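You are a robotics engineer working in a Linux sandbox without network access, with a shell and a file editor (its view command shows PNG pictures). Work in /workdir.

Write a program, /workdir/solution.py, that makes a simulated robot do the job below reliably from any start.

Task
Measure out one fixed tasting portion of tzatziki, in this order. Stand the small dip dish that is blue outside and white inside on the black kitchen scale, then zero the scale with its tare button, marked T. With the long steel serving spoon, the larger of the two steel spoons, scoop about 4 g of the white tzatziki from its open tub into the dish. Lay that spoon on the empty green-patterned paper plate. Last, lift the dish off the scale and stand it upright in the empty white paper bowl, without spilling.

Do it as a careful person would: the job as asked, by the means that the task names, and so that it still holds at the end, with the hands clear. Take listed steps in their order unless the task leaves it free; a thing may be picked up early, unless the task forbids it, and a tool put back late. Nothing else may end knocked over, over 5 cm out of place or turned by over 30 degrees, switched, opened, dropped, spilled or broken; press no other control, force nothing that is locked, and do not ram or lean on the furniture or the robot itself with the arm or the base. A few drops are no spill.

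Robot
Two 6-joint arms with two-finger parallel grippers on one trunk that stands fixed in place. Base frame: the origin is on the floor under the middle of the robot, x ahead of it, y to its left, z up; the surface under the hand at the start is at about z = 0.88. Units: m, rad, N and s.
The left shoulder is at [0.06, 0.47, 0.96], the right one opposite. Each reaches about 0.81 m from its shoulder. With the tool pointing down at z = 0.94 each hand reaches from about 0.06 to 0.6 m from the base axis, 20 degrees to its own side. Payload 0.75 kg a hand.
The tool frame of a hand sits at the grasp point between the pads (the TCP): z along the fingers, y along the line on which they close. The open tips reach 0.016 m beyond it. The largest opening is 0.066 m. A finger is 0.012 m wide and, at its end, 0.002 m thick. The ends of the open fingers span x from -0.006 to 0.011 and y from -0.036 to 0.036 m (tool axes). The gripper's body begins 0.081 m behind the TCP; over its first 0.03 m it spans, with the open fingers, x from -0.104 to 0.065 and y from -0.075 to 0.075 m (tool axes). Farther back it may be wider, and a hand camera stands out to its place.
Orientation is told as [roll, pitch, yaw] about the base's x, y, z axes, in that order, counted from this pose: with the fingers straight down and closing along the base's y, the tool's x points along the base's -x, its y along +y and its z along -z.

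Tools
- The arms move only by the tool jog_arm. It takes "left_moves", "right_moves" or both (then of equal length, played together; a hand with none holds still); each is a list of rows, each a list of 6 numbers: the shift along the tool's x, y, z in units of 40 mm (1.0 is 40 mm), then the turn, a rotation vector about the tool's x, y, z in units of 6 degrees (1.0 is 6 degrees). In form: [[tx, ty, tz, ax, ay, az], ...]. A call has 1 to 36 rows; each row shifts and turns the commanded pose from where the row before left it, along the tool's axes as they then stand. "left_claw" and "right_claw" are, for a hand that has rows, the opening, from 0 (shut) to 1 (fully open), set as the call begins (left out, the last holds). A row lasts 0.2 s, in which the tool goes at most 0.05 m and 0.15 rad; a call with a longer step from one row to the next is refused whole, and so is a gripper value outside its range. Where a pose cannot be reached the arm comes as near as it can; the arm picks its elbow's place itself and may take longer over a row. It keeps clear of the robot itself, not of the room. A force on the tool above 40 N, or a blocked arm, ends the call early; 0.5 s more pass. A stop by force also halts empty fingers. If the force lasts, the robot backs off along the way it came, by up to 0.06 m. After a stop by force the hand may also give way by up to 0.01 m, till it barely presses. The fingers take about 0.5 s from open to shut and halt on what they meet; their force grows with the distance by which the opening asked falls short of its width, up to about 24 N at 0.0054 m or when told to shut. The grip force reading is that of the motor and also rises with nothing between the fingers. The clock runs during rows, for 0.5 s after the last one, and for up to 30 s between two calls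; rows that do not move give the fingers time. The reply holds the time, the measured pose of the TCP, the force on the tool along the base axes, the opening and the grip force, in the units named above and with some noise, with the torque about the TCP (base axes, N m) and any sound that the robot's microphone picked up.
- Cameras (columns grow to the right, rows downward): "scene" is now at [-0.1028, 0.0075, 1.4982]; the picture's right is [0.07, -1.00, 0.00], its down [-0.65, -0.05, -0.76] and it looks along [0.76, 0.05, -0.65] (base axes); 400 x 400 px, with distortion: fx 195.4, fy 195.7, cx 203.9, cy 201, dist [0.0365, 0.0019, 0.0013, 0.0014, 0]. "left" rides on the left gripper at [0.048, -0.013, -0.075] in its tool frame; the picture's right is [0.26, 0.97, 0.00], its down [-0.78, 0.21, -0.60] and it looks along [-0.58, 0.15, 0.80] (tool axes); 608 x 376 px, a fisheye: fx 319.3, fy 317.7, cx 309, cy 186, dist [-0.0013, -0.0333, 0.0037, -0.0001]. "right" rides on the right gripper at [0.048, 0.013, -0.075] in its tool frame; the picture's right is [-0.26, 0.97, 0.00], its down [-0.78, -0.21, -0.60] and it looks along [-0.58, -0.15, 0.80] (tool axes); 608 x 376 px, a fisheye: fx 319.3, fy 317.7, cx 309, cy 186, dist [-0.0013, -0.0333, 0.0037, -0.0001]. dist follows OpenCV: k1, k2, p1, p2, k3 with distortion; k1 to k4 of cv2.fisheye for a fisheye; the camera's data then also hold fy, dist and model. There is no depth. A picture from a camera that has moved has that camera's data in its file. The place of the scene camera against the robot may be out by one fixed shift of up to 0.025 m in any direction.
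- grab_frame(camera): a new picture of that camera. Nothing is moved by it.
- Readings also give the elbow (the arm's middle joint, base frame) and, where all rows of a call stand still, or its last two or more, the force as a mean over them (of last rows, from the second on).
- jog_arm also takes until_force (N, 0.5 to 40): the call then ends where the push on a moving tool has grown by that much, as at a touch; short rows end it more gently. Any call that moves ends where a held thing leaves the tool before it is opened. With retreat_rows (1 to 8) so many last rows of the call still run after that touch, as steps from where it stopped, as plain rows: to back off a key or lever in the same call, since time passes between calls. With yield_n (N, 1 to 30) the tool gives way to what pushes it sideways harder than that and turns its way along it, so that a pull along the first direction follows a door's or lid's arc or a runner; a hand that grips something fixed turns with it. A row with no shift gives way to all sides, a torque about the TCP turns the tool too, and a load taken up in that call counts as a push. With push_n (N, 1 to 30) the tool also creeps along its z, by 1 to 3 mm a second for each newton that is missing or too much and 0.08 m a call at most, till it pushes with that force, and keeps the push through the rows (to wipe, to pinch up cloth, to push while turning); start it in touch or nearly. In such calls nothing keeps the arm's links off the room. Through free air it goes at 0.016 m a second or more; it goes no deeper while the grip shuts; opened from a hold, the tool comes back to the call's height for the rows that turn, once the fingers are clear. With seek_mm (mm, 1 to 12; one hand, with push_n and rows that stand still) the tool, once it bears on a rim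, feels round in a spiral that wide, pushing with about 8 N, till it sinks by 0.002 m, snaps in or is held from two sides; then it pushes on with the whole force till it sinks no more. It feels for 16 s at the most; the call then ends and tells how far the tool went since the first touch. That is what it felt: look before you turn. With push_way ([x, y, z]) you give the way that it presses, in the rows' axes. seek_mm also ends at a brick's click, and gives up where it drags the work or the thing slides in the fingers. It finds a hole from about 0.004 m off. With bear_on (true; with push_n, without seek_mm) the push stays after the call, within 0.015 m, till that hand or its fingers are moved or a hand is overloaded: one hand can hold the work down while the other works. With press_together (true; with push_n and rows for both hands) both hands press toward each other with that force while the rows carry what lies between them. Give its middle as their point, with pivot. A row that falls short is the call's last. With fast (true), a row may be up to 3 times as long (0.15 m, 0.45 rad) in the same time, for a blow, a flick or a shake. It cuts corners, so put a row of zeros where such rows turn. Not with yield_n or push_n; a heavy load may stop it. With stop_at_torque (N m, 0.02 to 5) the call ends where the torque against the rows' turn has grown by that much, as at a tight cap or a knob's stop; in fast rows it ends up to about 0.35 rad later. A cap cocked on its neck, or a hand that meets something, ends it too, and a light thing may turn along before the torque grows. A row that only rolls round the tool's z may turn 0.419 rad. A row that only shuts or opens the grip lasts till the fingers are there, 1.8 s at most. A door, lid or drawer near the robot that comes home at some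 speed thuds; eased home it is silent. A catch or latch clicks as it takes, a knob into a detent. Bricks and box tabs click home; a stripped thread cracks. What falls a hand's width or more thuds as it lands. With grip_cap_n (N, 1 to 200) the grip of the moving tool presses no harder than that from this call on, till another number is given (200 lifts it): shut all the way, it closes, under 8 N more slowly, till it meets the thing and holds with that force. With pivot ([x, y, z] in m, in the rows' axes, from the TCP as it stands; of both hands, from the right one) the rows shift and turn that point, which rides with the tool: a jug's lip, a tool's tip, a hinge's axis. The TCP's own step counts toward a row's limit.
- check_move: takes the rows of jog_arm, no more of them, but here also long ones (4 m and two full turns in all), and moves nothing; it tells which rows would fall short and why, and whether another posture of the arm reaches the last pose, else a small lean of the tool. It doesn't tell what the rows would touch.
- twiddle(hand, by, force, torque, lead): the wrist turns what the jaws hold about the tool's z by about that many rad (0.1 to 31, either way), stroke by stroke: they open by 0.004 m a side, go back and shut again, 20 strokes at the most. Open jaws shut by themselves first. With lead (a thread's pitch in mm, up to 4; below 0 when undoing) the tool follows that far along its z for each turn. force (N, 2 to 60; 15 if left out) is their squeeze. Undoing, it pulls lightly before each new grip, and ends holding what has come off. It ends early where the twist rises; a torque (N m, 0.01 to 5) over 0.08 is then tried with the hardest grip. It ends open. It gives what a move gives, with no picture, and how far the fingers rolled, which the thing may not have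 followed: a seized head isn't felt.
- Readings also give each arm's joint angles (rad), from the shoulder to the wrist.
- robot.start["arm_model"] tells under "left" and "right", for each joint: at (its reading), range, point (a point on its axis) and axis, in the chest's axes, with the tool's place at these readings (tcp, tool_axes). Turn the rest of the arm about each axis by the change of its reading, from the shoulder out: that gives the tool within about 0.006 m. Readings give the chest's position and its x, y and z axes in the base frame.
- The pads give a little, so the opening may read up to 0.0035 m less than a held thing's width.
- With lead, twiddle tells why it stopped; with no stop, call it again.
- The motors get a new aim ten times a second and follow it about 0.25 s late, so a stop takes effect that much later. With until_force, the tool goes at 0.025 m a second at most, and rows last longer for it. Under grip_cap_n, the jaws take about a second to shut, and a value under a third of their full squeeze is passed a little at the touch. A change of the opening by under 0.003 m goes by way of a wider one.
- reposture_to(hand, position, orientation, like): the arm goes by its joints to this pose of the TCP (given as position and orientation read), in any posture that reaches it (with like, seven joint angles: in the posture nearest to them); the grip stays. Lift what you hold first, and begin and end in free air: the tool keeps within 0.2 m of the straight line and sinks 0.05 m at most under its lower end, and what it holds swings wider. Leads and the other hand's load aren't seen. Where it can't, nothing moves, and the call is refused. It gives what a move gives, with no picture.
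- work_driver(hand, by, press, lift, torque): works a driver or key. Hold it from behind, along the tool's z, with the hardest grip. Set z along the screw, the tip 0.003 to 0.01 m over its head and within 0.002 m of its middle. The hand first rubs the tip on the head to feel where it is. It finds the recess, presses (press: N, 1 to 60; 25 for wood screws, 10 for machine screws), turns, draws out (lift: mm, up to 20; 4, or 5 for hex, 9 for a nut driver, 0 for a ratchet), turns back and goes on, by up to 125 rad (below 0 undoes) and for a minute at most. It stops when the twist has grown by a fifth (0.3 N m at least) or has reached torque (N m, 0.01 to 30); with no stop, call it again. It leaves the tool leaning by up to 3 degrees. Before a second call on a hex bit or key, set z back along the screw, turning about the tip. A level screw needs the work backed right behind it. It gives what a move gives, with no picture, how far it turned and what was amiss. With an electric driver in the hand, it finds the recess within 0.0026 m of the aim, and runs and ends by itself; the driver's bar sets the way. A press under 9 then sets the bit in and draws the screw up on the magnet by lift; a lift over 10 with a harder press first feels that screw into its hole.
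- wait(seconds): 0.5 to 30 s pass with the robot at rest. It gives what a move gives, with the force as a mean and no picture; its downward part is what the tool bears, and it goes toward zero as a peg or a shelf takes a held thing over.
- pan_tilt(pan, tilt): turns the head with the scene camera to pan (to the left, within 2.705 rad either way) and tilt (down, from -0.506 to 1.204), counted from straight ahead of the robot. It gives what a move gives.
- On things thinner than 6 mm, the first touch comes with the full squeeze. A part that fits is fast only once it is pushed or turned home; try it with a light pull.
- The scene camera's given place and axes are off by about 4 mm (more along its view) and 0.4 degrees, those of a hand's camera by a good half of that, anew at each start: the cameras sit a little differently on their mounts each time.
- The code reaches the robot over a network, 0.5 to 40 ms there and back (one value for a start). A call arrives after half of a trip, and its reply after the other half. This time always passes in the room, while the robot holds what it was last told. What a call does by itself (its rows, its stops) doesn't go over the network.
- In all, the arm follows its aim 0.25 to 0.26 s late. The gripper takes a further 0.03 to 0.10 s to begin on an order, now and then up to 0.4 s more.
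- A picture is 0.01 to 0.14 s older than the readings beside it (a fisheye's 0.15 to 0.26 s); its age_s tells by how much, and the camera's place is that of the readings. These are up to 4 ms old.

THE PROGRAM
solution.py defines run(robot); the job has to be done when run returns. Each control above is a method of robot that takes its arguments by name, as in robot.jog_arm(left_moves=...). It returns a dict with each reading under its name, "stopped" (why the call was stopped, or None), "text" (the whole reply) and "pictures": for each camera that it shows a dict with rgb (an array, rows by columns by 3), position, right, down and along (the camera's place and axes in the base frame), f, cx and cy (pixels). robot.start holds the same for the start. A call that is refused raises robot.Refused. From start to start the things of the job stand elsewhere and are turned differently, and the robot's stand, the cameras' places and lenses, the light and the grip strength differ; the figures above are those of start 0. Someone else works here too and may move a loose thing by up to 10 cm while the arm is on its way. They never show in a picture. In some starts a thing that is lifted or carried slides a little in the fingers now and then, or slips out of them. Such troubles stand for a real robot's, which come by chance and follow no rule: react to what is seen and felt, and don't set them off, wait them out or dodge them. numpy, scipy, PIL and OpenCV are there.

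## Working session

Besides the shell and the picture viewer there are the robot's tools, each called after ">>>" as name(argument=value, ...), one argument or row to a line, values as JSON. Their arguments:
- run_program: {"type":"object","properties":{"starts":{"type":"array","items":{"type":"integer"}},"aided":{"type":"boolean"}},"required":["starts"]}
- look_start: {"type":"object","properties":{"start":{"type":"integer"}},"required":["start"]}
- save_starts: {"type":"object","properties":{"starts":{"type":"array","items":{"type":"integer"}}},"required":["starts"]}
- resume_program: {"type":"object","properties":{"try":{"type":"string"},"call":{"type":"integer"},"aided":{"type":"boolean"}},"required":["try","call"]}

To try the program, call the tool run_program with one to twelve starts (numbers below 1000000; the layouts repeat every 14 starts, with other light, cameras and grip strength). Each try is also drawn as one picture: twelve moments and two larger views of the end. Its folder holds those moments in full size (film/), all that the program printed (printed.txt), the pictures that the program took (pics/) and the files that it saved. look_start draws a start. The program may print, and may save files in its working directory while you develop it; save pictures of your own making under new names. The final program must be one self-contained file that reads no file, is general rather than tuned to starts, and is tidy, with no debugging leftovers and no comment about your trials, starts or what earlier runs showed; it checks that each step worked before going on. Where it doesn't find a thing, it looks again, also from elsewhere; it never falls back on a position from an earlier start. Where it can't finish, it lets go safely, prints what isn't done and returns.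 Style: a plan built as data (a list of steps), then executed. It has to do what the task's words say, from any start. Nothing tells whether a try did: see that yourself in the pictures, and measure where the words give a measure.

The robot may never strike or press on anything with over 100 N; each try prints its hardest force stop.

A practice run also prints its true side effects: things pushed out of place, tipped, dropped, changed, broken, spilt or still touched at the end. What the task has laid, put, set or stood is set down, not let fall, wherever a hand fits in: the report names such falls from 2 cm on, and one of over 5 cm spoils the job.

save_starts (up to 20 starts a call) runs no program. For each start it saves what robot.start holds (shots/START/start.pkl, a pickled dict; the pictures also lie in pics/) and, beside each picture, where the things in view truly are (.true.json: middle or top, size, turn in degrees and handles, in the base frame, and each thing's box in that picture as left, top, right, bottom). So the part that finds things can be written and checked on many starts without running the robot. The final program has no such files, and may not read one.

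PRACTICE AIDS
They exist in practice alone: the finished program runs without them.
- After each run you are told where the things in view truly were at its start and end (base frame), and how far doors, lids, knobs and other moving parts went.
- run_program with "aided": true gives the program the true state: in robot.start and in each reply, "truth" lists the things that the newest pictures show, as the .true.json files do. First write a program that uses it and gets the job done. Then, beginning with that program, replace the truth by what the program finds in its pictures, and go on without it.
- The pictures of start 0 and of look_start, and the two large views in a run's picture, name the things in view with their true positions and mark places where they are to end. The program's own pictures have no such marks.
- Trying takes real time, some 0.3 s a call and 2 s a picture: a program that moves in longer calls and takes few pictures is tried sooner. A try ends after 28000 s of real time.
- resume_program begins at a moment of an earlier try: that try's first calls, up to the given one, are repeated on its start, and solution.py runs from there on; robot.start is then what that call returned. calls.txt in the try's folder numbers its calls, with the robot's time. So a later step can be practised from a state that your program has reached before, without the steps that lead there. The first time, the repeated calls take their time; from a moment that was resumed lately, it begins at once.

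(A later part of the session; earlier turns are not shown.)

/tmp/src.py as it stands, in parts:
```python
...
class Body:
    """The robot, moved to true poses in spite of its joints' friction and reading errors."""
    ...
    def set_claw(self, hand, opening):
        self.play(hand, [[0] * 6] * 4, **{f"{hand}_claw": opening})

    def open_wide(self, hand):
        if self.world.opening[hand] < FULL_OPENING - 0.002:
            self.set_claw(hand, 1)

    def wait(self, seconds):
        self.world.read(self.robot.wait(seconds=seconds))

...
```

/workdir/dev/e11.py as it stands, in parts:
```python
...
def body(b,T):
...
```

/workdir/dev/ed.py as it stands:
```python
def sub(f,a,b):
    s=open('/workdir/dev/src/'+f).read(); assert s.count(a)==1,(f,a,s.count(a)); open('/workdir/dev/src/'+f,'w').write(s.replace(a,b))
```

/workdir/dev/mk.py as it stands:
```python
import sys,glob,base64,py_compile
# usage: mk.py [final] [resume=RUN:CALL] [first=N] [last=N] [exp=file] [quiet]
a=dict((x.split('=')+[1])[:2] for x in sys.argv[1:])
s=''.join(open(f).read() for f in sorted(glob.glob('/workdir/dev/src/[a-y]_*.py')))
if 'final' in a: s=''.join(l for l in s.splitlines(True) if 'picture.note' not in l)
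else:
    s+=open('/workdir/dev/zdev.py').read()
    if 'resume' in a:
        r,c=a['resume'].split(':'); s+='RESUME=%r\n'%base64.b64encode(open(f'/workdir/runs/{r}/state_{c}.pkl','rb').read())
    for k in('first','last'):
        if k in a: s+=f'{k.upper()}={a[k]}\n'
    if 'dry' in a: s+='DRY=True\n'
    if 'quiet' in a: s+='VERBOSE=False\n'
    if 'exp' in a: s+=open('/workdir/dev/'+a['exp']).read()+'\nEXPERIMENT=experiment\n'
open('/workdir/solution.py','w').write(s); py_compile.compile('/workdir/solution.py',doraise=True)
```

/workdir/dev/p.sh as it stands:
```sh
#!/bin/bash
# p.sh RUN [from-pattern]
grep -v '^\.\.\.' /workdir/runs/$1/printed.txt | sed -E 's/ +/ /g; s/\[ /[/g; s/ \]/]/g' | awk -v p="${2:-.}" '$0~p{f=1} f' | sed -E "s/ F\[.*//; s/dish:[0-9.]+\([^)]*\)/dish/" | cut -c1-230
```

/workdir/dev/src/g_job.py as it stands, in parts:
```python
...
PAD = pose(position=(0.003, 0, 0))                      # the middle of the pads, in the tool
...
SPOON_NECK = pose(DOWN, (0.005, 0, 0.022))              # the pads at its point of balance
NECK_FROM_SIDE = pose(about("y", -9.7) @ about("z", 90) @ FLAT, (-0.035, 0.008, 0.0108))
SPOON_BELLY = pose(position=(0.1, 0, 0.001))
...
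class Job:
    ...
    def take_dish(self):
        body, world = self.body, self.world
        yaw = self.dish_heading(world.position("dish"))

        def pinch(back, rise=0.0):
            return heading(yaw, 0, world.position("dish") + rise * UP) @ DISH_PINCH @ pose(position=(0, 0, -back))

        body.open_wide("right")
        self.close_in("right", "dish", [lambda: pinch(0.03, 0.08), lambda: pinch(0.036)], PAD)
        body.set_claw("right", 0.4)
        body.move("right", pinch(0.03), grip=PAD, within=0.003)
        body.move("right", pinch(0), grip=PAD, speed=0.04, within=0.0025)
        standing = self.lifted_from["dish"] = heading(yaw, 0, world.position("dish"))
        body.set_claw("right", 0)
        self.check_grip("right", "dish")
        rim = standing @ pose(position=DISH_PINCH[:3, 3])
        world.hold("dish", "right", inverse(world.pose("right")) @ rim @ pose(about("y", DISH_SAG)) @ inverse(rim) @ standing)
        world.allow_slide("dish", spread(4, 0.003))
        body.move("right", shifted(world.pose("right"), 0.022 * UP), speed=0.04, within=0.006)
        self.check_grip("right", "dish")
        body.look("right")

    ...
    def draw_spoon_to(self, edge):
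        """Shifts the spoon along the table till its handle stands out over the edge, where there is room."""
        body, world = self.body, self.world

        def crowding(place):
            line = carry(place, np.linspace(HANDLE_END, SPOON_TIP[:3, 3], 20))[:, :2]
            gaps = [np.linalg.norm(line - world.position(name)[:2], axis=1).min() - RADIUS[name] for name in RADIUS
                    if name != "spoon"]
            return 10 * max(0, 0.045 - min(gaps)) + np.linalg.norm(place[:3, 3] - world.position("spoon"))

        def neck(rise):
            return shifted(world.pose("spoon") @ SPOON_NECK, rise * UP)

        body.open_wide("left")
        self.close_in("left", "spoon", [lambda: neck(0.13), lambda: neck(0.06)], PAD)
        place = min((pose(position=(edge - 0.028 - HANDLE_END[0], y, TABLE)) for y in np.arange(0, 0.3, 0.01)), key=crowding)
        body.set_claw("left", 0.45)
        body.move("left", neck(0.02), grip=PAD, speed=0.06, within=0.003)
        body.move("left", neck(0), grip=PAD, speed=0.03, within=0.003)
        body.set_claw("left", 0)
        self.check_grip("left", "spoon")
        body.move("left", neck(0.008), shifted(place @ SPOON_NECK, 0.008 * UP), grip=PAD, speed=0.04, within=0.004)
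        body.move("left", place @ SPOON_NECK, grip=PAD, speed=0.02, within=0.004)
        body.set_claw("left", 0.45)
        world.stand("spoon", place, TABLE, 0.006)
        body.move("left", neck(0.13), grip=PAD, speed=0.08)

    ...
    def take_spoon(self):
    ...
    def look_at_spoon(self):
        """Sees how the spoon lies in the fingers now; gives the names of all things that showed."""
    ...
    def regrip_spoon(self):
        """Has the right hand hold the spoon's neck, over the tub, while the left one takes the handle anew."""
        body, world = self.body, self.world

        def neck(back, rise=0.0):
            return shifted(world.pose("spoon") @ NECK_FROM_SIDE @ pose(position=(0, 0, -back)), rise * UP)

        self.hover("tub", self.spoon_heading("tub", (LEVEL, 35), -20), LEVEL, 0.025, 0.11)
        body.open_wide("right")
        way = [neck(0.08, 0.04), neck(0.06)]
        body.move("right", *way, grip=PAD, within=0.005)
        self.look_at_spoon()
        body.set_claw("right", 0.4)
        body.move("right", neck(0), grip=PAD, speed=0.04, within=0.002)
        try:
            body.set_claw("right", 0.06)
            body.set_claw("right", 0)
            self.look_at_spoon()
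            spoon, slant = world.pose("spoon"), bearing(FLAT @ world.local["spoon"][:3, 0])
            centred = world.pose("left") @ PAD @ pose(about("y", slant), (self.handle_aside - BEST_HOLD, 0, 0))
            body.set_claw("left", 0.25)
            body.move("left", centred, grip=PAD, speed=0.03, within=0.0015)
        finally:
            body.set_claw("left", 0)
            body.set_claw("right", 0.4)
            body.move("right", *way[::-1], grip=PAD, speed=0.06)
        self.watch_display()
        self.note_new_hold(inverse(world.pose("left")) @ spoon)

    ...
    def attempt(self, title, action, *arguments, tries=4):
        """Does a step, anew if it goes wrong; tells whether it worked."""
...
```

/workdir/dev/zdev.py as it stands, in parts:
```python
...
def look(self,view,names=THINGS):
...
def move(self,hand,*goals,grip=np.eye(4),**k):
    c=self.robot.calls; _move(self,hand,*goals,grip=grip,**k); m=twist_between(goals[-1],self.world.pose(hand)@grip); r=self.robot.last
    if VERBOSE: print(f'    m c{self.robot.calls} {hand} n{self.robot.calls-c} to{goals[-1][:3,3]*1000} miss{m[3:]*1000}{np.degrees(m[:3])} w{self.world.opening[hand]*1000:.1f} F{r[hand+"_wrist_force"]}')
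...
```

```bash
cd /workdir/dev; for n in 1 4 6 7 9 10 13; do grep -E "^X|Trying" /workdir/runs/059_start$n/printed.txt | cut -c1-120; done; ./p.sh 059_start4 "checkpoint regrip" | head -40
```

```text
X 1 start R 66.1 L 1.9 h -1.5 [0.317, 0.134, 0.912] 0.0 12 t 31
Trying to regrip: the spoon isn't to be seen in the fingers.
X 1 0.007 R 25.8 L 1.9 h -1.5 [0.393, 0.06, 1.016] -19.0 14 t 63
Trying to regrip: the spoon isn't to be seen in the fingers.
X 1 -0.002 R 25.8 L 1.9 h -1.5 [0.397, 0.054, 1.016] -19.0 14 t 91
Trying to regrip: the spoon isn't to be seen in the fingers.
X 1 -0.008 R 25.8 L 1.9 h -1.5 [0.397, 0.058, 1.014] -19.0 14 t 119
Trying to regrip: the spoon isn't to be seen in the fingers.
X 1 -0.002 R 25.8 L 1.9 h -1.5 [0.397, 0.052, 1.018] -20.0 14 t 149
X 4 start R 66.0 L 1.8 h 0.5 [0.316, 0.135, 0.911] 0.0 12 t 31
Trying to regrip: the spoon isn't to be seen in the fingers.
X 4 0.007 R 26.0 L 1.8 h 0.5 [0.433, 0.112, 1.012] -20.0 14 t 66
Trying to regrip: the spoon isn't to be seen in the fingers.
X 4 -0.002 R 26.0 L 1.9 h 0.5 [0.403, 0.059, 1.029] -52.0 11 t 96
Trying to regrip: the spoon isn't to be seen in the fingers.
X 4 -0.008 R 26.0 L 1.9 h 8.0 [0.403, 0.059, 1.029] -52.0 11 t 98
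Trying to regrip: the spoon isn't to be seen in the fingers.
X 4 -0.002 R 26.0 L 1.9 h 8.0 [0.403, 0.059, 1.03] -52.0 11 t 100
X 6 start R 65.9 L 2.0 h -1.0 [0.313, 0.085, 0.912] 0.0 12 t 32
Trying to regrip: the spoon isn't to be seen in the fingers.
X 6 0.007 R 26.1 L 2.0 h -1.0 [0.467, 0.034, 1.014] -19.0 15 t 67
Trying to regrip: the spoon isn't to be seen in the fingers.
X 6 -0.002 R 26.1 L 2.0 h -1.0 [0.467, 0.037, 1.012] -18.0 16 t 94
Trying to regrip: the spoon isn't to be seen in the fingers.
X 6 -0.008 R 26.1 L 2.0 h -1.0 [0.467, 0.035, 1.011] -18.0 16 t 121
Trying to regrip: the spoon isn't to be seen in the fingers.
X 6 -0.002 R 26.1 L 2.0 h -1.0 [0.469, 0.035, 1.015] -17.0 15 t 149
X 7 start R 66.1 L 1.7 h -3.0 [0.313, 0.083, 0.912] 0.0 12 t 32
Trying to regrip: the spoon isn't to be seen in the fingers.
X 7 0.007 R 26.0 L 1.7 h -3.0 [0.425, 0.058, 1.017] -19.0 16 t 64
Trying to regrip: the spoon isn't to be seen in the fingers.
X 7 -0.002 R 26.0 L 1.7 h -3.0 [0.424, 0.052, 1.015] -20.0 14 t 91
Trying to regrip: the spoon isn't to be seen in the fingers.
X 7 -0.008 R 26.0 L 1.7 h -5.0 [0.429, 0.055, 1.02] -18.0 14 t 119
Trying to regrip: the spoon isn't to be seen in the fingers.
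X 7 -0.002 R 26.0 L 1.7 h -5.0 [0.428, 0.058, 1.018] -19.0 14 t 147
X 9 start R 66.0 L 1.9 h -1.5 [0.364, 0.136, 0.913] 0.0 13 t 29
Trying to regrip: the spoon isn't to be seen in the fingers.
X 9 0.007 R 26.0 L 1.9 h 5.0 [0.489, 0.111, 1.022] -16.0 13 t 65
Trying to regrip: the spoon isn't to be seen in the fingers.
X 9 -0.002 R 26.0 L 1.9 h 5.0 [0.493, 0.123, 1.018] -21.0 14 t 99
Trying to regrip: the spoon isn't to be seen in the fingers.
X 9 -0.008 R 26.0 L 1.9 h 5.0 [0.491, 0.118, 1.025] -23.0 13 t 129
Trying to regrip: the spoon isn't to be seen in the fingers.
X 9 -0.002 R 26.0 L 1.9 h 5.0 [0.493, 0.119, 1.025] -21.0 13 t 162
X 10 start R 66.1 L 1.7 h -0.5 [0.463, 0.084, 0.911] 0.0 12 t 34
Trying to regrip: the spoon isn't to be seen in the fingers.
X 10 0.007 R 26.1 L 1.7 h -0.5 [0.528, 0.039, 1.018] -21.0 14 t 68
Trying to regrip: the spoon isn't to be seen in the fingers.
X 10 -0.002 R 26.1 L 1.7 h -0.5 [0.531, 0.036, 1.017] -20.0 14 t 99
Trying to regrip: the spoon isn't to be seen in the fingers.
X 10 -0.008 R 26.1 L 1.7 h -0.5 [0.53, 0.03, 1.014] -24.0 14 t 129
Trying to regrip: the spoon isn't to be seen in the fingers.
X 10 -0.002 R 26.1 L 1.7 h -0.5 [0.533, 0.035, 1.016] -20.0 14 t 160
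X 13 start R 66.1 L 2.1 h -2.5 [0.313, 0.132, 0.912] 0.0 13 t 34
Trying to regrip: the spoon isn't to be seen in the fingers.
X 13 0.007 R 25.9 L 2.1 h -2.5 [0.431, 0.069, 1.015] -17.0 16 t 66
Trying to regrip: the spoon isn't to be seen in the fingers.
X 13 -0.002 R 25.9 L 2.1 h -2.5 [0.43, 0.071, 1.011] -16.0 17 t 96
Trying to regrip: the spoon isn't to be seen in the fingers.
X 13 -0.008 R 25.9 L 2.1 h -2.5 [0.428, 0.064, 1.017] -20.0 15 t 123
Trying to regrip: the spoon isn't to be seen in the fingers.
X 13 -0.002 R 25.9 L 2.1 h -2.5 [0.43, 0.06, 1.015] -20.0 14 t 151
## checkpoint regrip_spoon call 25 t 31.1 real 89
 L13 c28 t36 left 
 handle 0.5 w1.8 true 1 yaw -1
 SLIDE spoon left camera
 L14 c29 t36 left tub:0.98 spoon:0.72(tip[-3.5 4.2 -0.1] yaw0.8 pitch15.0/15)
 L15 c30 t36 right [bowl 0.3] tub:0.91 scale:0.81 spoon:0.76(tip[0.6 1.5 -2.3] yaw0.5 pitch15.2/15)
 L16 c34 t44 left 
 handle 0.5 w1.8 true 2 yaw -1
 L17 c35 t44 left tub:0.95 spoon:0.78(tip[1.2 1.1 -2.4] yaw1.1 pitch14.3/14)
 L18 c36 t44 right plate:0.69 tub:0.98 spoon:0.91(tip[-0.4 3.2 -2.1] yaw1.3 pitch14.3/14)
 L19 c43 t53 left 
 handle 0.5 w1.9 true 1 yaw 0
 L20 c44 t53 left tub:0.95
 L21 c45 t53 right plate:0.96
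Trying to regrip: the spoon isn't to be seen in the fingers.
X 4 0.007 R 26.0 L 1.8 h 0.5 [0.433, 0.112, 1.012] -20.0 14 t 66
## checkpoint regrip_spoon call 52 t 65.7 real 213
 L22 c53 t66 left 
 handle 1.0 w1.8 true 2 yaw 0
 L23 c54 t66 left tub:0.98 spoon:0.79(tip[-2. 0.8 -1.9] yaw0.6 pitch14.4/14)
 L24 c55 t66 right bowl:0.95 scale:0.73
 L25 c61 t75 left 
 handle 0.0 w1.8 true 2 yaw 0
 L26 c62 t75 left tub:0.95 spoon:0.83(tip[-1.9 -0.2 -3.7] yaw0.6 pitch13.9/13)
 L27 c63 t75 right tub:0.98 spoon:0.78(tip[-2. -0.2 -3.5] yaw0.5 pitch13.9/13)
 L28 c70 t84 left 
 handle 1.0 w1.9 true 3 yaw 1
 L29 c71 t84 left tub:0.95 dish
 L30 c72 t84 right plate:0.88
Trying to regrip: the spoon isn't to be seen in the fingers.
X 4 -0.002 R 26.0 L 1.9 h 0.5 [0.403, 0.059, 1.029] -52.0 11 t 96
## checkpoint regrip_spoon call 79 t 96.5 real 312
 L31 c80 t96 left 
 handle 8.0 w1.9 true 6 yaw -30
 L32 c81 t96 left tub:0.97 dish [spoon 0.9](tip[69.5 97.5 -13.] yaw28.1 pitch13.2/11)
 L33 c82 t96 right bowl:0.94 tub:0.75 scale:0.70
Trying to regrip: the spoon isn't to be seen in the fingers.
X 4 -0.008 R 26.0 L 1.9 h 8.0 [0.403, 0.059, 1.029] -52.0 11 t 98
## checkpoint regrip_spoon call 84 t 98.4 real 324
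 L34 c85 t98 left 
```

```bash
cd /workdir/dev; sed -n 62,80p /workdir/runs/059_start4/calls.txt; cat > ../solution.py <<'EOF'
def run(robot):
    def say(tag,r):
        g=robot.grab_frame(camera='right'); robot.grab_frame(camera='left')
        t=[t for t in g.get('truth') or [] if t['name']=='serving spoon']
        print(tag,r['right_width'],r['right_finger_force'],r['right_wrist_force'],r['right_position'],r['left_width'],r['left_wrist_force'],t and (t[0]['centre'],t[0]['yaw'],t[0].get('tilt')))
    Z=[[0]*6]*4
    say('shut',robot.wait(seconds=.5))
    say('open',robot.jog_arm(right_moves=Z,right_claw=.4))
    say('wide',robot.jog_arm(right_moves=Z,right_claw=.7))
    for i in range(3): say('back',robot.jog_arm(right_moves=[[0,0,-.1,0,0,0]]*3))
EOF
```

```text
62 75.3 s grab_frame
63 75.4 s grab_frame
64 77.1 s jog_arm
65 79.4 s jog_arm
66 80.3 s jog_arm
67 81.2 s jog_arm
68 82.8 s jog_arm
69 84.1 s jog_arm
70 84.1 s grab_frame
71 84.1 s grab_frame
72 84.2 s grab_frame
73 85.7 s jog_arm
74 87.2 s jog_arm
75 89.9 s jog_arm
76 91.4 s wait
77 92.4 s jog_arm
78 96.5 s jog_arm
79 96.5 s grab_frame
80 96.6 s grab_frame
```

>>> resume_program(
  try="059_start4",
  call=72,
  aided=true,
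)

```text
start 4: the program ran to its end; ended at 92 s after 18 calls; force stops 0; side effects: serving spoon is still touched; picture: runs/060_start4/film.png
truly, at the start (base frame, m): dip dish middle [0.265, -0.018, 0.895], turned -133.0 degrees; kitchen scale pan top [0.498, -0.15, 0.898], turned -90.0 degrees; kitchen scale tare button middle [0.394, -0.205, 0.899], slid to -0.0 (shut 0.0, open 0.002); serving spoon middle [0.315, 0.133, 0.89], turned 0.0 degrees; tzatziki tub middle [0.535, 0.073, 0.914], turned 0.0 degrees; paper plate middle [0.36, 0.418, 0.891], turned -116.0 degrees; paper bowl middle [0.31, -0.29, 0.901], turned -90.0 degrees; kitchen scale middle [0.48, -0.15, 0.889], turned -90.0 degrees
truly, at the end (base frame, m): dip dish middle [0.265, -0.018, 0.895], turned -133.0 degrees; kitchen scale pan top [0.498, -0.15, 0.898], turned -90.0 degrees; serving spoon middle [0.419, 0.076, 1.022], turned -38.0 degrees; tzatziki tub middle [0.535, 0.073, 0.914], turned 0.0 degrees; paper plate middle [0.36, 0.418, 0.891], turned -116.0 degrees; paper bowl middle [0.31, -0.29, 0.901], turned -90.0 degrees; kitchen scale middle [0.48, -0.15, 0.889], turned -90.0 degrees; tzatziki tub lid middle [0.7, 0.1, 0.885], turned -90.0 degrees
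truly, parts that move: kitchen scale tare button slides from 0 (shut) to 2 (open) mm: -0 at the start, -0 to -0 on the way, -0 at the end
shut 0.0 27.4 [-3.2, -2.0, 2.4] [0.4037, 0.1303, 1.0214] 0.0019 [1.1, -4.2, -6.6] ([0.436, 0.108, 1.018], -21.0, 14)
open 0.026 0.1 [-2.3, -3.2, 1.8] [0.4034, 0.1304, 1.021] 0.0018 [0.2, -4.4, -5.7] ([0.436, 0.108, 1.019], -21.0, 13)
wide 0.046 0.0 [1.7, 3.7, 4.1] [0.4052, 0.1295, 1.021] 0.0018 [1.6, -3.6, -5.1] ([0.437, 0.108, 1.02], -21.0, 13)
back 0.0461 0.1 [10.6, 20.6, -5.1] [0.4001, 0.1217, 0.9993] 0.0019 [1.1, -4.5, -5.5] ([0.436, 0.107, 1.019], -21.0, 14)
back 0.0461 1.3 [11.5, 19.6, -4.7] [0.396, 0.1109, 0.9999] 0.0019 [-1.1, -4.4, -6.2] ([0.428, 0.092, 1.02], -29.0, 14)
back 0.0461 0.1 [13.3, 19.3, -4.9] [0.3906, 0.1002, 1.0015] 0.002 [-1.2, -4.5, -6.3] ([0.419, 0.076, 1.022], -38.0, 13)
```

```bash
cd /workdir/runs/060_start4/pics; ls | tr '\n' ' '; python3 -c "
import cv2,glob,numpy as np
R=sorted(glob.glob('*_right.png'));L=sorted(glob.glob('*_left.png'))
print(R,L)
R=R[-6:];L=L[-6:]
im=np.vstack([np.hstack([cv2.imread(R[i]),cv2.imread(L[i])]) for i in (0,2,3,5)])
cv2.imwrite('/workdir/view/a.png',im)"
```

```text
086_right.json 086_right.png 089_right.json 089_right.png 090_left.json 090_left.png 092_right.json 092_right.png 093_left.json 093_left.png 095_right.json 095_right.png 096_left.json 096_left.png 098_right.json 098_right.png 099_left.json 099_left.png 102_right.json 102_right.png 103_left.json 103_left.png 105_right.json 105_right.png 106_left.json 106_left.png ['086_right.png', '089_right.png', '092_right.png', '095_right.png', '098_right.png', '102_right.png', '105_right.png'] ['090_left.png', '093_left.png', '096_left.png', '099_left.png', '103_left.png', '106_left.png']
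```

View /workdir/view/a.png

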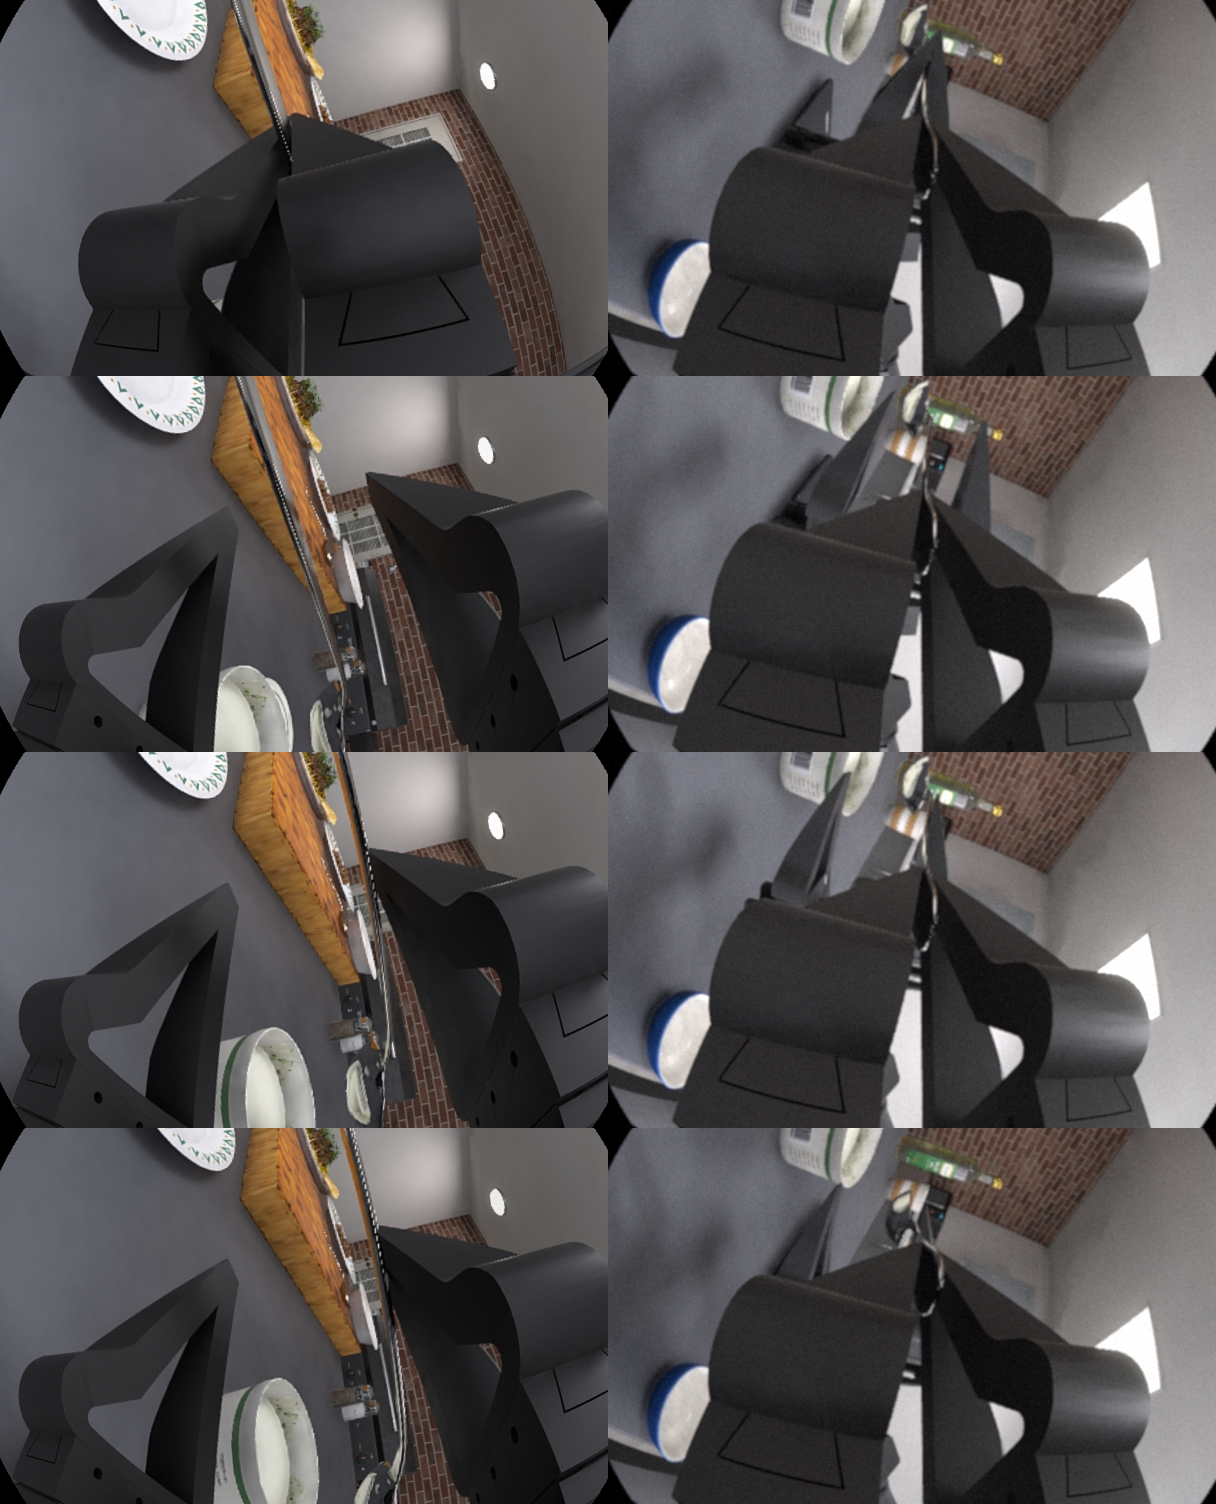

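```bash
cd /workdir/dev; cat > e1.py <<'EOF'
from ed import sub
sub('g_job.py','''(-0.035, 0.008, 0.0108))''','''(-0.03, 0.004, 0.0116))''')
sub('g_job.py','''        body.set_claw("right", 0.4)
        body.move("right", neck(0), grip=PAD, speed=0.04, within=0.002)
        try:
            body.set_claw("right", 0.06)
            body.set_claw("right", 0)
            self.look_at_spoon()
''','''        try:
            body.move("right", neck(0), grip=PAD, speed=0.04, within=0.002)
            body.set_claw("right", 0.06)
            body.set_claw("right", 0)
''')
sub('g_job.py','''            body.set_claw("left", 0)
            body.set_claw("right", 0.4)
''','''            body.set_claw("left", 0)
            body.open_wide("right")
''')
EOF
python3 e1.py; python3 mk.py exp=x3.py; sed -n '/def regrip_spoon/,/def secure/p' src/g_job.py
```

```text
    def regrip_spoon(self):
        """Has the right hand hold the spoon's neck, over the tub, while the left one takes the handle anew."""
        body, world = self.body, self.world

        def neck(back, rise=0.0):
            return shifted(world.pose("spoon") @ NECK_FROM_SIDE @ pose(position=(0, 0, -back)), rise * UP)

        self.hover("tub", self.spoon_heading("tub", (LEVEL, 35), -20), LEVEL, 0.025, 0.11)
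        body.open_wide("right")
        way = [neck(0.08, 0.04), neck(0.06)]
        body.move("right", *way, grip=PAD, within=0.005)
        self.look_at_spoon()
        try:
            body.move("right", neck(0), grip=PAD, speed=0.04, within=0.002)
            body.set_claw("right", 0.06)
            body.set_claw("right", 0)
            spoon, slant = world.pose("spoon"), bearing(FLAT @ world.local["spoon"][:3, 0])
            centred = world.pose("left") @ PAD @ pose(about("y", slant), (self.handle_aside - BEST_HOLD, 0, 0))
            body.set_claw("left", 0.25)
            body.move("left", centred, grip=PAD, speed=0.03, within=0.0015)
        finally:
            body.set_claw("left", 0)
            body.open_wide("right")
            body.move("right", *way[::-1], grip=PAD, speed=0.06)
        self.watch_display()
        self.note_new_hold(inverse(world.pose("left")) @ spoon)

    def secure_spoon(self):
```

>>> run_program(
  starts=[1,4,6,9,10,13],
  aided=true,
)

```text
start 1: the program ran to its end; ended at 166 s after 141 calls; force stops 0; side effects: serving spoon is still touched; picture: runs/061_start1/film.png
truly, at the start (base frame, m): dip dish middle [0.302, -0.028, 0.895], turned 179.0 degrees; kitchen scale pan top [0.498, -0.15, 0.898], turned -90.0 degrees; kitchen scale tare button middle [0.394, -0.205, 0.899], slid to -0.0 (shut 0.0, open 0.002); serving spoon middle [0.315, 0.133, 0.89], turned 0.0 degrees; tzatziki tub middle [0.496, 0.02, 0.914], turned 97.0 degrees; paper plate middle [0.371, 0.425, 0.891], turned -17.0 degrees; paper bowl middle [0.31, -0.29, 0.901], turned -90.0 degrees; kitchen scale middle [0.48, -0.15, 0.889], turned -90.0 degrees
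truly, at the end (base frame, m): dip dish middle [0.302, -0.028, 0.895], turned 179.0 degrees; kitchen scale pan top [0.498, -0.15, 0.898], turned -90.0 degrees; kitchen scale tare button middle [0.394, -0.205, 0.899], slid to -0.0 (shut 0.0, open 0.002); serving spoon middle [0.393, 0.062, 1.014], turned -20.0 degrees; tzatziki tub middle [0.496, 0.02, 0.914], turned 97.0 degrees; paper plate middle [0.371, 0.425, 0.891], turned -17.0 degrees; paper bowl middle [0.31, -0.29, 0.901], turned -90.0 degrees; kitchen scale middle [0.48, -0.15, 0.889], turned -90.0 degrees; tzatziki tub lid middle [0.7, 0.1, 0.885], turned -90.0 degrees
truly, parts that move: kitchen scale tare button slides from 0 (shut) to 2 (open) mm: -0 at the start, -0 to -0 on the way, -0 at the end
...................................................................................................................................................................................................................................................................................................................................................................................................................................................................................................................................................................................................................................................................................................................................................................................................................................................................................................................................................................................................................................................................................................................................................................................................................................................................................................................................................................................................................................................................................................................................................................................................................................................................................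................................................................................................................................................................................................................................................................................................................................................................................................................................................................................................................................................................................................................................................................................................................................................................................................................................................................................................................

start 4: the program ran to its end; ended at 162 s after 138 calls; force stops 0; side effects: serving spoon is still touched; picture: runs/061_start4/film.png
truly, at the start (base frame, m): dip dish middle [0.265, -0.018, 0.895], turned -133.0 degrees; kitchen scale pan top [0.498, -0.15, 0.898], turned -90.0 degrees; kitchen scale tare button middle [0.394, -0.205, 0.899], slid to -0.0 (shut 0.0, open 0.002); serving spoon middle [0.315, 0.133, 0.89], turned 0.0 degrees; tzatziki tub middle [0.535, 0.073, 0.914], turned 0.0 degrees; paper plate middle [0.36, 0.418, 0.891], turned -116.0 degrees; paper bowl middle [0.31, -0.29, 0.901], turned -90.0 degrees; kitchen scale middle [0.48, -0.15, 0.889], turned -90.0 degrees
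truly, at the end (base frame, m): dip dish middle [0.265, -0.018, 0.895], turned -133.0 degrees; kitchen scale pan top [0.498, -0.15, 0.898], turned -90.0 degrees; kitchen scale tare button middle [0.394, -0.205, 0.899], slid to -0.0 (shut 0.0, open 0.002); serving spoon middle [0.432, 0.108, 1.009], turned -17.0 degrees; tzatziki tub middle [0.535, 0.073, 0.914], turned 0.0 degrees; paper plate middle [0.36, 0.418, 0.891], turned -116.0 degrees; paper bowl middle [0.31, -0.29, 0.901], turned -90.0 degrees; kitchen scale middle [0.48, -0.15, 0.889], turned -90.0 degrees; tzatziki tub lid middle [0.7, 0.1, 0.885], turned -90.0 degrees
truly, parts that move: kitchen scale tare button slides from 0 (shut) to 2 (open) mm: -0 at the start, -0 to -0 on the way, -0 at the end
..................................................................................................................................................................................................................................................................................................................................................................................................................................................................................................................................................................................................................................................................................................................................................................................................................................................................................................................................................................................................................................................................................................................................................................................................................................................................................................................................................................................................................................................................................................................................................................................................................................................................................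.................................................................................................................................................................................................................................................................................................................................................................................................................................................................................................................................................................................................................................................................................................................................................................................................................................................................................................................

start 6: the program ran to its end; ended at 158 s after 133 calls; force stops 0; side effects: serving spoon is still touched; picture: runs/061_start6/film.png
truly, at the start (base frame, m): dip dish middle [0.284, -0.179, 0.895], turned 81.0 degrees; kitchen scale pan top [0.498, -0.2, 0.898], turned -90.0 degrees; kitchen scale tare button middle [0.394, -0.255, 0.899], slid to -0.0 (shut 0.0, open 0.002); serving spoon middle [0.315, 0.083, 0.89], turned 0.0 degrees; tzatziki tub middle [0.559, -0.001, 0.914], turned 76.0 degrees; paper plate middle [0.352, 0.306, 0.891], turned -4.0 degrees; paper bowl middle [0.31, -0.34, 0.901], turned -90.0 degrees; kitchen scale middle [0.48, -0.2, 0.889], turned -90.0 degrees
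truly, at the end (base frame, m): dip dish middle [0.284, -0.179, 0.895], turned 81.0 degrees; kitchen scale pan top [0.498, -0.2, 0.898], turned -90.0 degrees; kitchen scale tare button middle [0.394, -0.255, 0.899], slid to -0.0 (shut 0.0, open 0.002); serving spoon middle [0.459, 0.035, 1.022], turned -22.0 degrees; tzatziki tub middle [0.559, -0.001, 0.914], turned 76.0 degrees; paper plate middle [0.352, 0.306, 0.891], turned -4.0 degrees; paper bowl middle [0.31, -0.34, 0.901], turned -90.0 degrees; kitchen scale middle [0.48, -0.2, 0.889], turned -90.0 degrees; tzatziki tub lid middle [0.7, 0.05, 0.885], turned -90.0 degrees
truly, parts that move: kitchen scale tare button slides from 0 (shut) to 2 (open) mm: -0 at the start, -0 to -0 on the way, -0 at the end
....................................................................................................................................................................................................................................................................................................................................................................................................................................................................................................................................................................................................................................................................................................................................................................................................................................................................................................................................................................................................................................................................................................................................................................................................................................................................................................................................................................................................................................................................................................................................................................................................................................................................................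...............................................................................................................................................................................................................................................................................................................................................................................................................................................................................................................................................................................................................................................................................................................................................................................................................................................................................................................

start 9: the program ran to its end; ended at 195 s after 158 calls; force stops 0; side effects: serving spoon is still touched; picture: runs/061_start9/film.png
truly, at the start (base frame, m): dip dish middle [0.324, -0.083, 0.895], turned 135.0 degrees; kitchen scale pan top [0.548, -0.15, 0.898], turned -90.0 degrees; kitchen scale tare button middle [0.444, -0.205, 0.899], slid to -0.0 (shut 0.0, open 0.002); serving spoon middle [0.365, 0.133, 0.89], turned 0.0 degrees; tzatziki tub middle [0.592, 0.086, 0.914], turned -34.0 degrees; paper plate middle [0.389, 0.366, 0.891], turned -97.0 degrees; paper bowl middle [0.36, -0.29, 0.901], turned -90.0 degrees; kitchen scale middle [0.53, -0.15, 0.889], turned -90.0 degrees
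truly, at the end (base frame, m): dip dish middle [0.324, -0.083, 0.895], turned 135.0 degrees; kitchen scale pan top [0.548, -0.15, 0.898], turned -90.0 degrees; kitchen scale tare button middle [0.444, -0.205, 0.899], slid to -0.0 (shut 0.0, open 0.002); serving spoon middle [0.488, 0.119, 1.016], turned -16.0 degrees; tzatziki tub middle [0.592, 0.086, 0.914], turned -34.0 degrees; paper plate middle [0.389, 0.366, 0.891], turned -97.0 degrees; paper bowl middle [0.36, -0.29, 0.901], turned -90.0 degrees; kitchen scale middle [0.53, -0.15, 0.889], turned -90.0 degrees; tzatziki tub lid middle [0.75, 0.1, 0.885], turned -90.0 degrees
truly, parts that move: kitchen scale tare button slides from 0 (shut) to 2 (open) mm: -0 at the start, -0 to -0 on the way, -0 at the end
................................................................................................................................................................................................................................................................................................................................................................................................................................................................................................................................................................................................................................................................................................................................................................................................................................................................................................................................................................................................................................................................................................................................................................................................................................................................................................................................................................................................................................................................................................................................................................................................................................................................................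...................................................................................................................................................................................................................................................................................................................................................................................................................................................................................................................................................................................................................................................................................................................................................................................................................................................................................................................

start 10: the program ran to its end; ended at 129 s after 89 calls; force stops 0; side effects: none; picture: runs/061_start10/film.png
truly, at the start (base frame, m): dip dish middle [0.438, -0.074, 0.895], turned 104.0 degrees; kitchen scale pan top [0.648, -0.2, 0.898], turned -90.0 degrees; kitchen scale tare button middle [0.544, -0.255, 0.899], slid to -0.0 (shut 0.0, open 0.002); serving spoon middle [0.465, 0.083, 0.89], turned 0.0 degrees; tzatziki tub middle [0.63, 0.0, 0.914], turned -90.0 degrees; paper plate middle [0.501, 0.346, 0.891], turned -44.0 degrees; paper bowl middle [0.46, -0.34, 0.901], turned -90.0 degrees; kitchen scale middle [0.63, -0.2, 0.889], turned -90.0 degrees
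truly, at the end (base frame, m): dip dish middle [0.438, -0.074, 0.895], turned 104.0 degrees; kitchen scale pan top [0.648, -0.2, 0.898], turned -90.0 degrees; serving spoon middle [0.541, 0.103, 0.891], turned 3.0 degrees; tzatziki tub middle [0.63, 0.0, 0.914], turned -90.0 degrees; paper plate middle [0.501, 0.346, 0.891], turned -44.0 degrees; paper bowl middle [0.46, -0.34, 0.901], turned -90.0 degrees
truly, parts that move: kitchen scale tare button slides from 0 (shut) to 2 (open) mm: -0 at the start, -0 to -0 on the way, -0 at the end
.......................................................................................................................................................................................................................................................................................................................................................................................................................................................................................................................................................................................................................................................................................................................................................................................................................................................................................................................................................................................................................................................................................................................................................................................................................................................................................................................................................................................................................................................................................................................................................................................................................................................................................................................................................................................................................................................................................................................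............................................................................................................................................................................................................................................................................................................................................................................................................................................................................................................................................................................................................................................................................

start 13: the program ran to its end; ended at 169 s after 139 calls; force stops 0; side effects: serving spoon is still touched; picture: runs/061_start13/film.png
truly, at the start (base frame, m): dip dish middle [0.311, -0.085, 0.895], turned -84.0 degrees; kitchen scale pan top [0.498, -0.15, 0.898], turned -90.0 degrees; kitchen scale tare button middle [0.394, -0.205, 0.899], slid to -0.0 (shut 0.0, open 0.002); serving spoon middle [0.315, 0.133, 0.89], turned 0.0 degrees; tzatziki tub middle [0.522, 0.028, 0.914], turned 81.0 degrees; paper plate middle [0.415, 0.321, 0.891], turned -90.0 degrees; paper bowl middle [0.31, -0.29, 0.901], turned -90.0 degrees; kitchen scale middle [0.48, -0.15, 0.889], turned -90.0 degrees
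truly, at the end (base frame, m): dip dish middle [0.311, -0.085, 0.895], turned -84.0 degrees; kitchen scale pan top [0.498, -0.15, 0.898], turned -90.0 degrees; kitchen scale tare button middle [0.394, -0.205, 0.899], slid to -0.0 (shut 0.0, open 0.002); serving spoon middle [0.418, 0.071, 1.016], turned -19.0 degrees; tzatziki tub middle [0.522, 0.028, 0.914], turned 81.0 degrees; paper plate middle [0.415, 0.321, 0.891], turned -90.0 degrees; paper bowl middle [0.31, -0.29, 0.901], turned -90.0 degrees; kitchen scale middle [0.48, -0.15, 0.889], turned -90.0 degrees; tzatziki tub lid middle [0.7, 0.1, 0.885], turned -90.0 degrees
truly, parts that move: kitchen scale tare button slides from 0 (shut) to 2 (open) mm: -0 at the start, -0 to -0 on the way, -0 at the end
..................................................................................................................................................................................................................................................................................................................................................................................................................................................................................................................................................................................................................................................................................................................................................................................................................................................................................................................................................................................................................................................................................................................................................................................................................................................................................................................................................................................................................................................................................................................................................................................................................................................................................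.................................................................................................................................................................................................................................................................................................................................................................................................................................................................................................................................................................................................................................................................................................................................................................................................................................................................................................................
```

```bash
cd /workdir/dev; for n in 1 4 6 9 10 13; do grep -E "^X|Trying|MOVED|Error" /workdir/runs/061_start$n/printed.txt | cut -c1-120; done; ./p.sh 061_start10 "checkpoint take" | head -50 | cut -c1-200
```

```text
X 1 start R 66.1 L 1.9 h -3.5 [0.314, 0.133, 0.912] 0.0 12 t 32
X 1 0.007 R 66.1 L 1.9 h 6.0 [0.395, 0.06, 1.016] -19.0 14 t 68
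X 1 -0.002 R 66.1 L 1.9 h -2.5 [0.394, 0.064, 1.021] -20.0 13 t 103
X 1 -0.008 R 66.1 L 1.9 h -6.5 [0.394, 0.06, 1.018] -21.0 14 t 136
X 1 -0.002 R 66.1 L 1.9 h -1.0 [0.393, 0.062, 1.014] -20.0 12 t 166
X 4 start R 66.0 L 1.9 h 1.5 [0.319, 0.133, 0.914] 0.0 11 t 35
X 4 0.007 R 66.0 L 1.8 h 6.5 [0.436, 0.111, 1.012] -20.0 13 t 68
X 4 -0.002 R 65.8 L 1.9 h -1.0 [0.436, 0.115, 1.013] -20.0 13 t 98
X 4 -0.008 R 66.0 L 1.6 h -6.5 [0.432, 0.103, 1.017] -16.0 13 t 130
X 4 -0.002 R 65.6 L 2.0 h -1.5 [0.432, 0.108, 1.009] -17.0 13 t 162
X 6 start R 65.9 L 2.0 h -2.0 [0.313, 0.085, 0.912] 0.0 12 t 32
X 6 0.007 R 65.9 L 2.0 h 4.5 [0.462, 0.037, 1.016] -19.0 16 t 70
X 6 -0.002 R 65.5 L 2.0 h -2.0 [0.458, 0.037, 1.005] -20.0 17 t 99
X 6 -0.008 R 65.9 L 2.0 h -7.0 [0.461, 0.04, 1.01] -21.0 15 t 129
X 6 -0.002 R 65.5 L 2.0 h -2.0 [0.459, 0.035, 1.022] -22.0 16 t 158
  !!MOVED serving spoon [365. 133. 890.] [56.  7.  1.] 0.0
  !!MOVED serving spoon [421. 140. 891.] [-67.   2.  -1.] 0.0
X 9 start R 66.0 L 1.9 h -0.5 [0.354, 0.145, 0.912] 0.0 12 t 81
X 9 0.007 R 66.0 L 1.9 h 7.0 [0.492, 0.108, 1.016] -15.0 14 t 113
X 9 -0.002 R 65.7 L 1.9 h -2.5 [0.489, 0.115, 1.013] -15.0 14 t 140
X 9 -0.008 R 65.7 L 1.5 h -7.0 [0.49, 0.118, 1.013] -15.0 13 t 167
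X 9 -0.002 R 65.7 L 1.9 h -2.0 [0.488, 0.119, 1.016] -16.0 13 t 194
  !!MOVED serving spoon [465.  83. 890.] [22.  6.  1.] 1.0
  !!MOVED serving spoon [487.  89. 891.] [54. 14.  0.] 3.0
Trying to take: the spoon isn't where it was.
Trying to take: the left arm can't reach there.
Trying to take: the left arm can't reach there.
Trying to take: the left arm can't reach there.
X 10 start R 66.1 L 29.9 h 0.0 [0.541, 0.103, 0.891] 3.0 0 t 119
Trying to regrip: the left arm can't reach there.
X 10 0.007 R 66.1 L 29.9 h 0.0 [0.541, 0.103, 0.891] 3.0 0 t 124
Trying to regrip: the left arm can't reach there.
X 10 -0.002 R 66.1 L 29.9 h 0.0 [0.541, 0.103, 0.891] 3.0 0 t 126
Trying to regrip: the left arm can't reach there.
X 10 -0.008 R 66.1 L 29.9 h 0.0 [0.541, 0.103, 0.891] 3.0 0 t 128
Trying to regrip: the left arm can't reach there.
X 10 -0.002 R 66.1 L 29.9 h 0.0 [0.541, 0.103, 0.891] 3.0 0 t 129
X 13 start R 66.1 L 2.1 h -0.5 [0.316, 0.131, 0.912] 1.0 12 t 34
X 13 0.007 R 65.8 L 2.1 h 5.5 [0.421, 0.07, 1.017] -21.0 13 t 71
X 13 -0.002 R 65.8 L 2.1 h -2.5 [0.424, 0.07, 1.021] -21.0 13 t 104
X 13 -0.008 R 66.1 L 1.8 h -7.0 [0.418, 0.069, 1.017] -19.0 15 t 136
X 13 -0.002 R 66.1 L 2.1 h -3.0 [0.418, 0.071, 1.016] -19.0 14 t 168
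## checkpoint take_spoon call 7 t 6.8 real 17
 L4 c8 t7 scene plate:1.00 bowl:1.00 tub:0.99 dish:1.00 scale:0.91 spoon:0.63
 L5 c9 t7 scene plate:1.00 bowl:1.00 tub:0.99 dish:1.00 scale:0.91 spoon:0.62
 L6 c12 t15 left plate:1.00 tub:0.93 dish scale:0.68 spoon:0.89(tip[-1.1 -0.4 0.5] yaw0.7 pitch-0.1/0)
 L7 c14 t21 left bowl:0.65 tub:0.89 dish scale:0.68 spoon:0.82(tip[-1.4 0.1 1.1] yaw0.5 pitch-0.1/0)
 !!MOVED serving spoon [465. 83. 890.] [22. 6. 1.] 1.0
 L8 c16 t22 left bowl:0.66 tub:0.80 dish scale:0.64 spoon:0.73(tip[-23.9 -7.3 4.9] yaw-0.4 pitch-0.1/2)
 !!MOVED serving spoon [487. 89. 891.] [54. 14. 0.] 3.0
 L9 c19 t26 left [bowl 0.8] tub:0.79 dish [scale 1.0] [spoon 1.0](tip[-77.6 -25.9 0.3] yaw-2.4 pitch-0.1/0)
Trying to take: the spoon isn't where it was.
## checkpoint take_spoon call 24 t 38.1 real 49
 L10 c25 t38 scene plate:1.00 bowl:1.00 tub:0.99 dish scale:0.88 [spoon 1.0](tip[-77.5 -25.9 0.3] yaw-2.4 pitch-0.1/0)
 SEARCH scene spoon False
 L11 c26 t38 scene plate:1.00 bowl:1.00 tub:0.99 dish scale:0.90 [spoon 1.0](tip[-77.5 -25.9 0.3] yaw-2.4 pitch-0.1/0)
 SEARCH scene spoon False
 L12 c29 t43 left plate:0.99 dish [spoon 0.5](tip[-77.5 -25.9 0.3] yaw-2.4 pitch-0.1/0)
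 SEARCH left spoon False
 L13 c31 t53 left plate:1.00 tub:0.98 dish scale:0.68 [spoon 0.7](tip[-77.3 -26. 0.3] yaw-2.5 pitch-0.1/0)
 SEARCH left spoon (array([556.4, 100.5, 880.]), array([89.4, 20.7, 0.1]))
 L14 c33 t59 scene plate:1.00 bowl:1.00 tub:0.99 dish scale:0.89 [spoon 1.0](tip[11.9 0.7 0.2] yaw0.1 pitch-0.0/0)
## checkpoint draw_spoon_to call 33 t 59.3 real 84
 L15 c37 t64 left plate:1.00 spoon:0.92(tip[10.1 1. -0.1] yaw0.2 pitch0.2/0)
 L16 c39 t66 left plate:0.96 spoon:0.83(tip[10.3 1.2 -0.3] yaw0.3 pitch0.2/0)
Trying to take: the left arm can't reach there.
## checkpoint take_spoon call 43 t 73.4 real 107
 L17 c44 t73 scene plate:1.00 bowl:1.00 tub:0.99 dish scale:0.90 [spoon 1.0](tip[10.4 1.2 -0.3] yaw0.3 pitch0.2/0)
 SEARCH scene spoon False
 L18 c45 t73 scene plate:1.00 bowl:1.00 tub:0.99 dish scale:0.89 [spoon 1.0](tip[10.4 1.1 -0.4] yaw0.3 pitch0.2/0)
 SEARCH scene spoon False
 L19 c48 t78 left plate:0.99 dish spoon:0.78(tip[10.1 1. -0.3] yaw0.3 pitch0.2/0)
 L20 c50 t80 scene plate:1.00 bowl:1.00 tub:0.99 dish scale:0.89 [spoon 1.0](tip[10.1 1. -0.3] yaw0.2 pitch0.2/0)
## checkpoint draw_spoon_to call 50 t 80.3 real 123
 L21 c53 t85 left plate:1.00 spoon:0.92(tip[9.8 0.9 -0.6] yaw0.2 pitch0.2/0)
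 L22 c55 t86 left plate:0.83 spoon:0.84(tip[9.5 1. -0.5] yaw0.3 pitch0.2/0)
Trying to take: the left arm can't reach there.
## checkpoint take_spoon call 59 t 93.6 real 143
 L23 c60 t94 scene plate:1.00 bowl:1.00 tub:0.99 dish scale:0.90 [spoon 1.0](tip[9.5 1. -0.5] yaw0.3 pitch0.2/0)
 SEARCH scene spoon False
 L24 c61 t94 scene plate:1.00 bowl:1.00 tub:0.99 dish scale:0.91 [spoon 1.0](tip[9.6 1. -0.6] yaw0.2 pitch0.2/0)
 SEARCH scene spoon False
 L25 c64 t98 left plate:0.98 dish spoon:0.83(tip[7.6 0.6 -0.3] yaw0.2 pitch0.1/0)
 L26 c66 t100 scene plate:1.00 bowl:1.00 tub:0.99 dish scale:0.90 [spoon 1.0](tip[7.7 0.6 -0.3] yaw0.2 pitch0.1/0)
## checkpoint draw_spoon_to call 66 t 100.5 real 157
 L27 c69 t105 left plate:1.00 spoon:0.90(tip[7.7 0.5 -0.5] yaw0.1 pitch0.1/0)
 L28 c71 t106 left plate:0.81 spoon:0.73(tip[7.6 0.6 -0.5] yaw0.2 pitch0.1/0)
Trying to take: the left arm can't reach there.
X 10 start R 66.1 L 29.9 h 0.0 [0.541, 0.103, 0.891] 3.0 0 t 119
## checkpoint regrip_spoon call 79 t 119.2 real 189
Trying to regrip: the left arm can't reach there.
X 10 0.007 R 66.1 L 29.9 h 0.0 [0.541, 0.103, 0.891] 3.0 0 t 124
```

```bash
cd /workdir/dev; grep -E "m c(17|26|39|45|47|48) " /workdir/runs/056_start11/printed.txt | sed -E 's/ +/ /g' | cut -c1-200; cat > x4.py <<'EOF'
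def experiment(job):
    global LAGS
    w,b=job.world,job.body
    job.attempt('survey',Job.survey); LAGS=True
    _o=Body.order
    def order(self,hand,control,/,**k):
        _o(self,hand,control,**k); r=self.robot.last
        print('       q',np.degrees(w.joints['left']),'elbow',r['left_elbow'],'T',r['left_torque'])
    Body.order=order
    try: job.take_spoon()
    except Trouble as t: print('TROUBLE',t)
    b.look('scene'); b.look('left')
EOF
python3 mk.py exp=x4.py
```

```text
 m c17 left n1 to[151.7 37.9 898.9] miss[ 0.4 -0.3 0.9][-0.5 -0.1 0.1] w46.1 F[-0.8, -2.1, 5.1]
 m c26 left n1 to[137.5 34.4 902.4] miss[ 1.6 2.6 -10.1][ 1. -0.3 0.2] w46.1 F[1.4, 1.3, -7.4]
 m c39 left n1 to[152. 38. 899.2] miss[ 1.2 -0.3 0.3][ 0.3 -0.1 -0.3] w46.1 F[-1.6, 0.6, 4.2]
 m c45 left n5 to[194.1 38.5 882.2] miss[-7.5 -0.6 1.3][-0.1 0.1 0.1] w46.1 F[0.1, 2.2, 3.6]
 m c47 left n1 to[194.1 38.5 932.2] miss[ 0.4 1.4 -5.2][0.4 1.1 0.3] w1.4 F[2.0, 0.6, -3.2]
```

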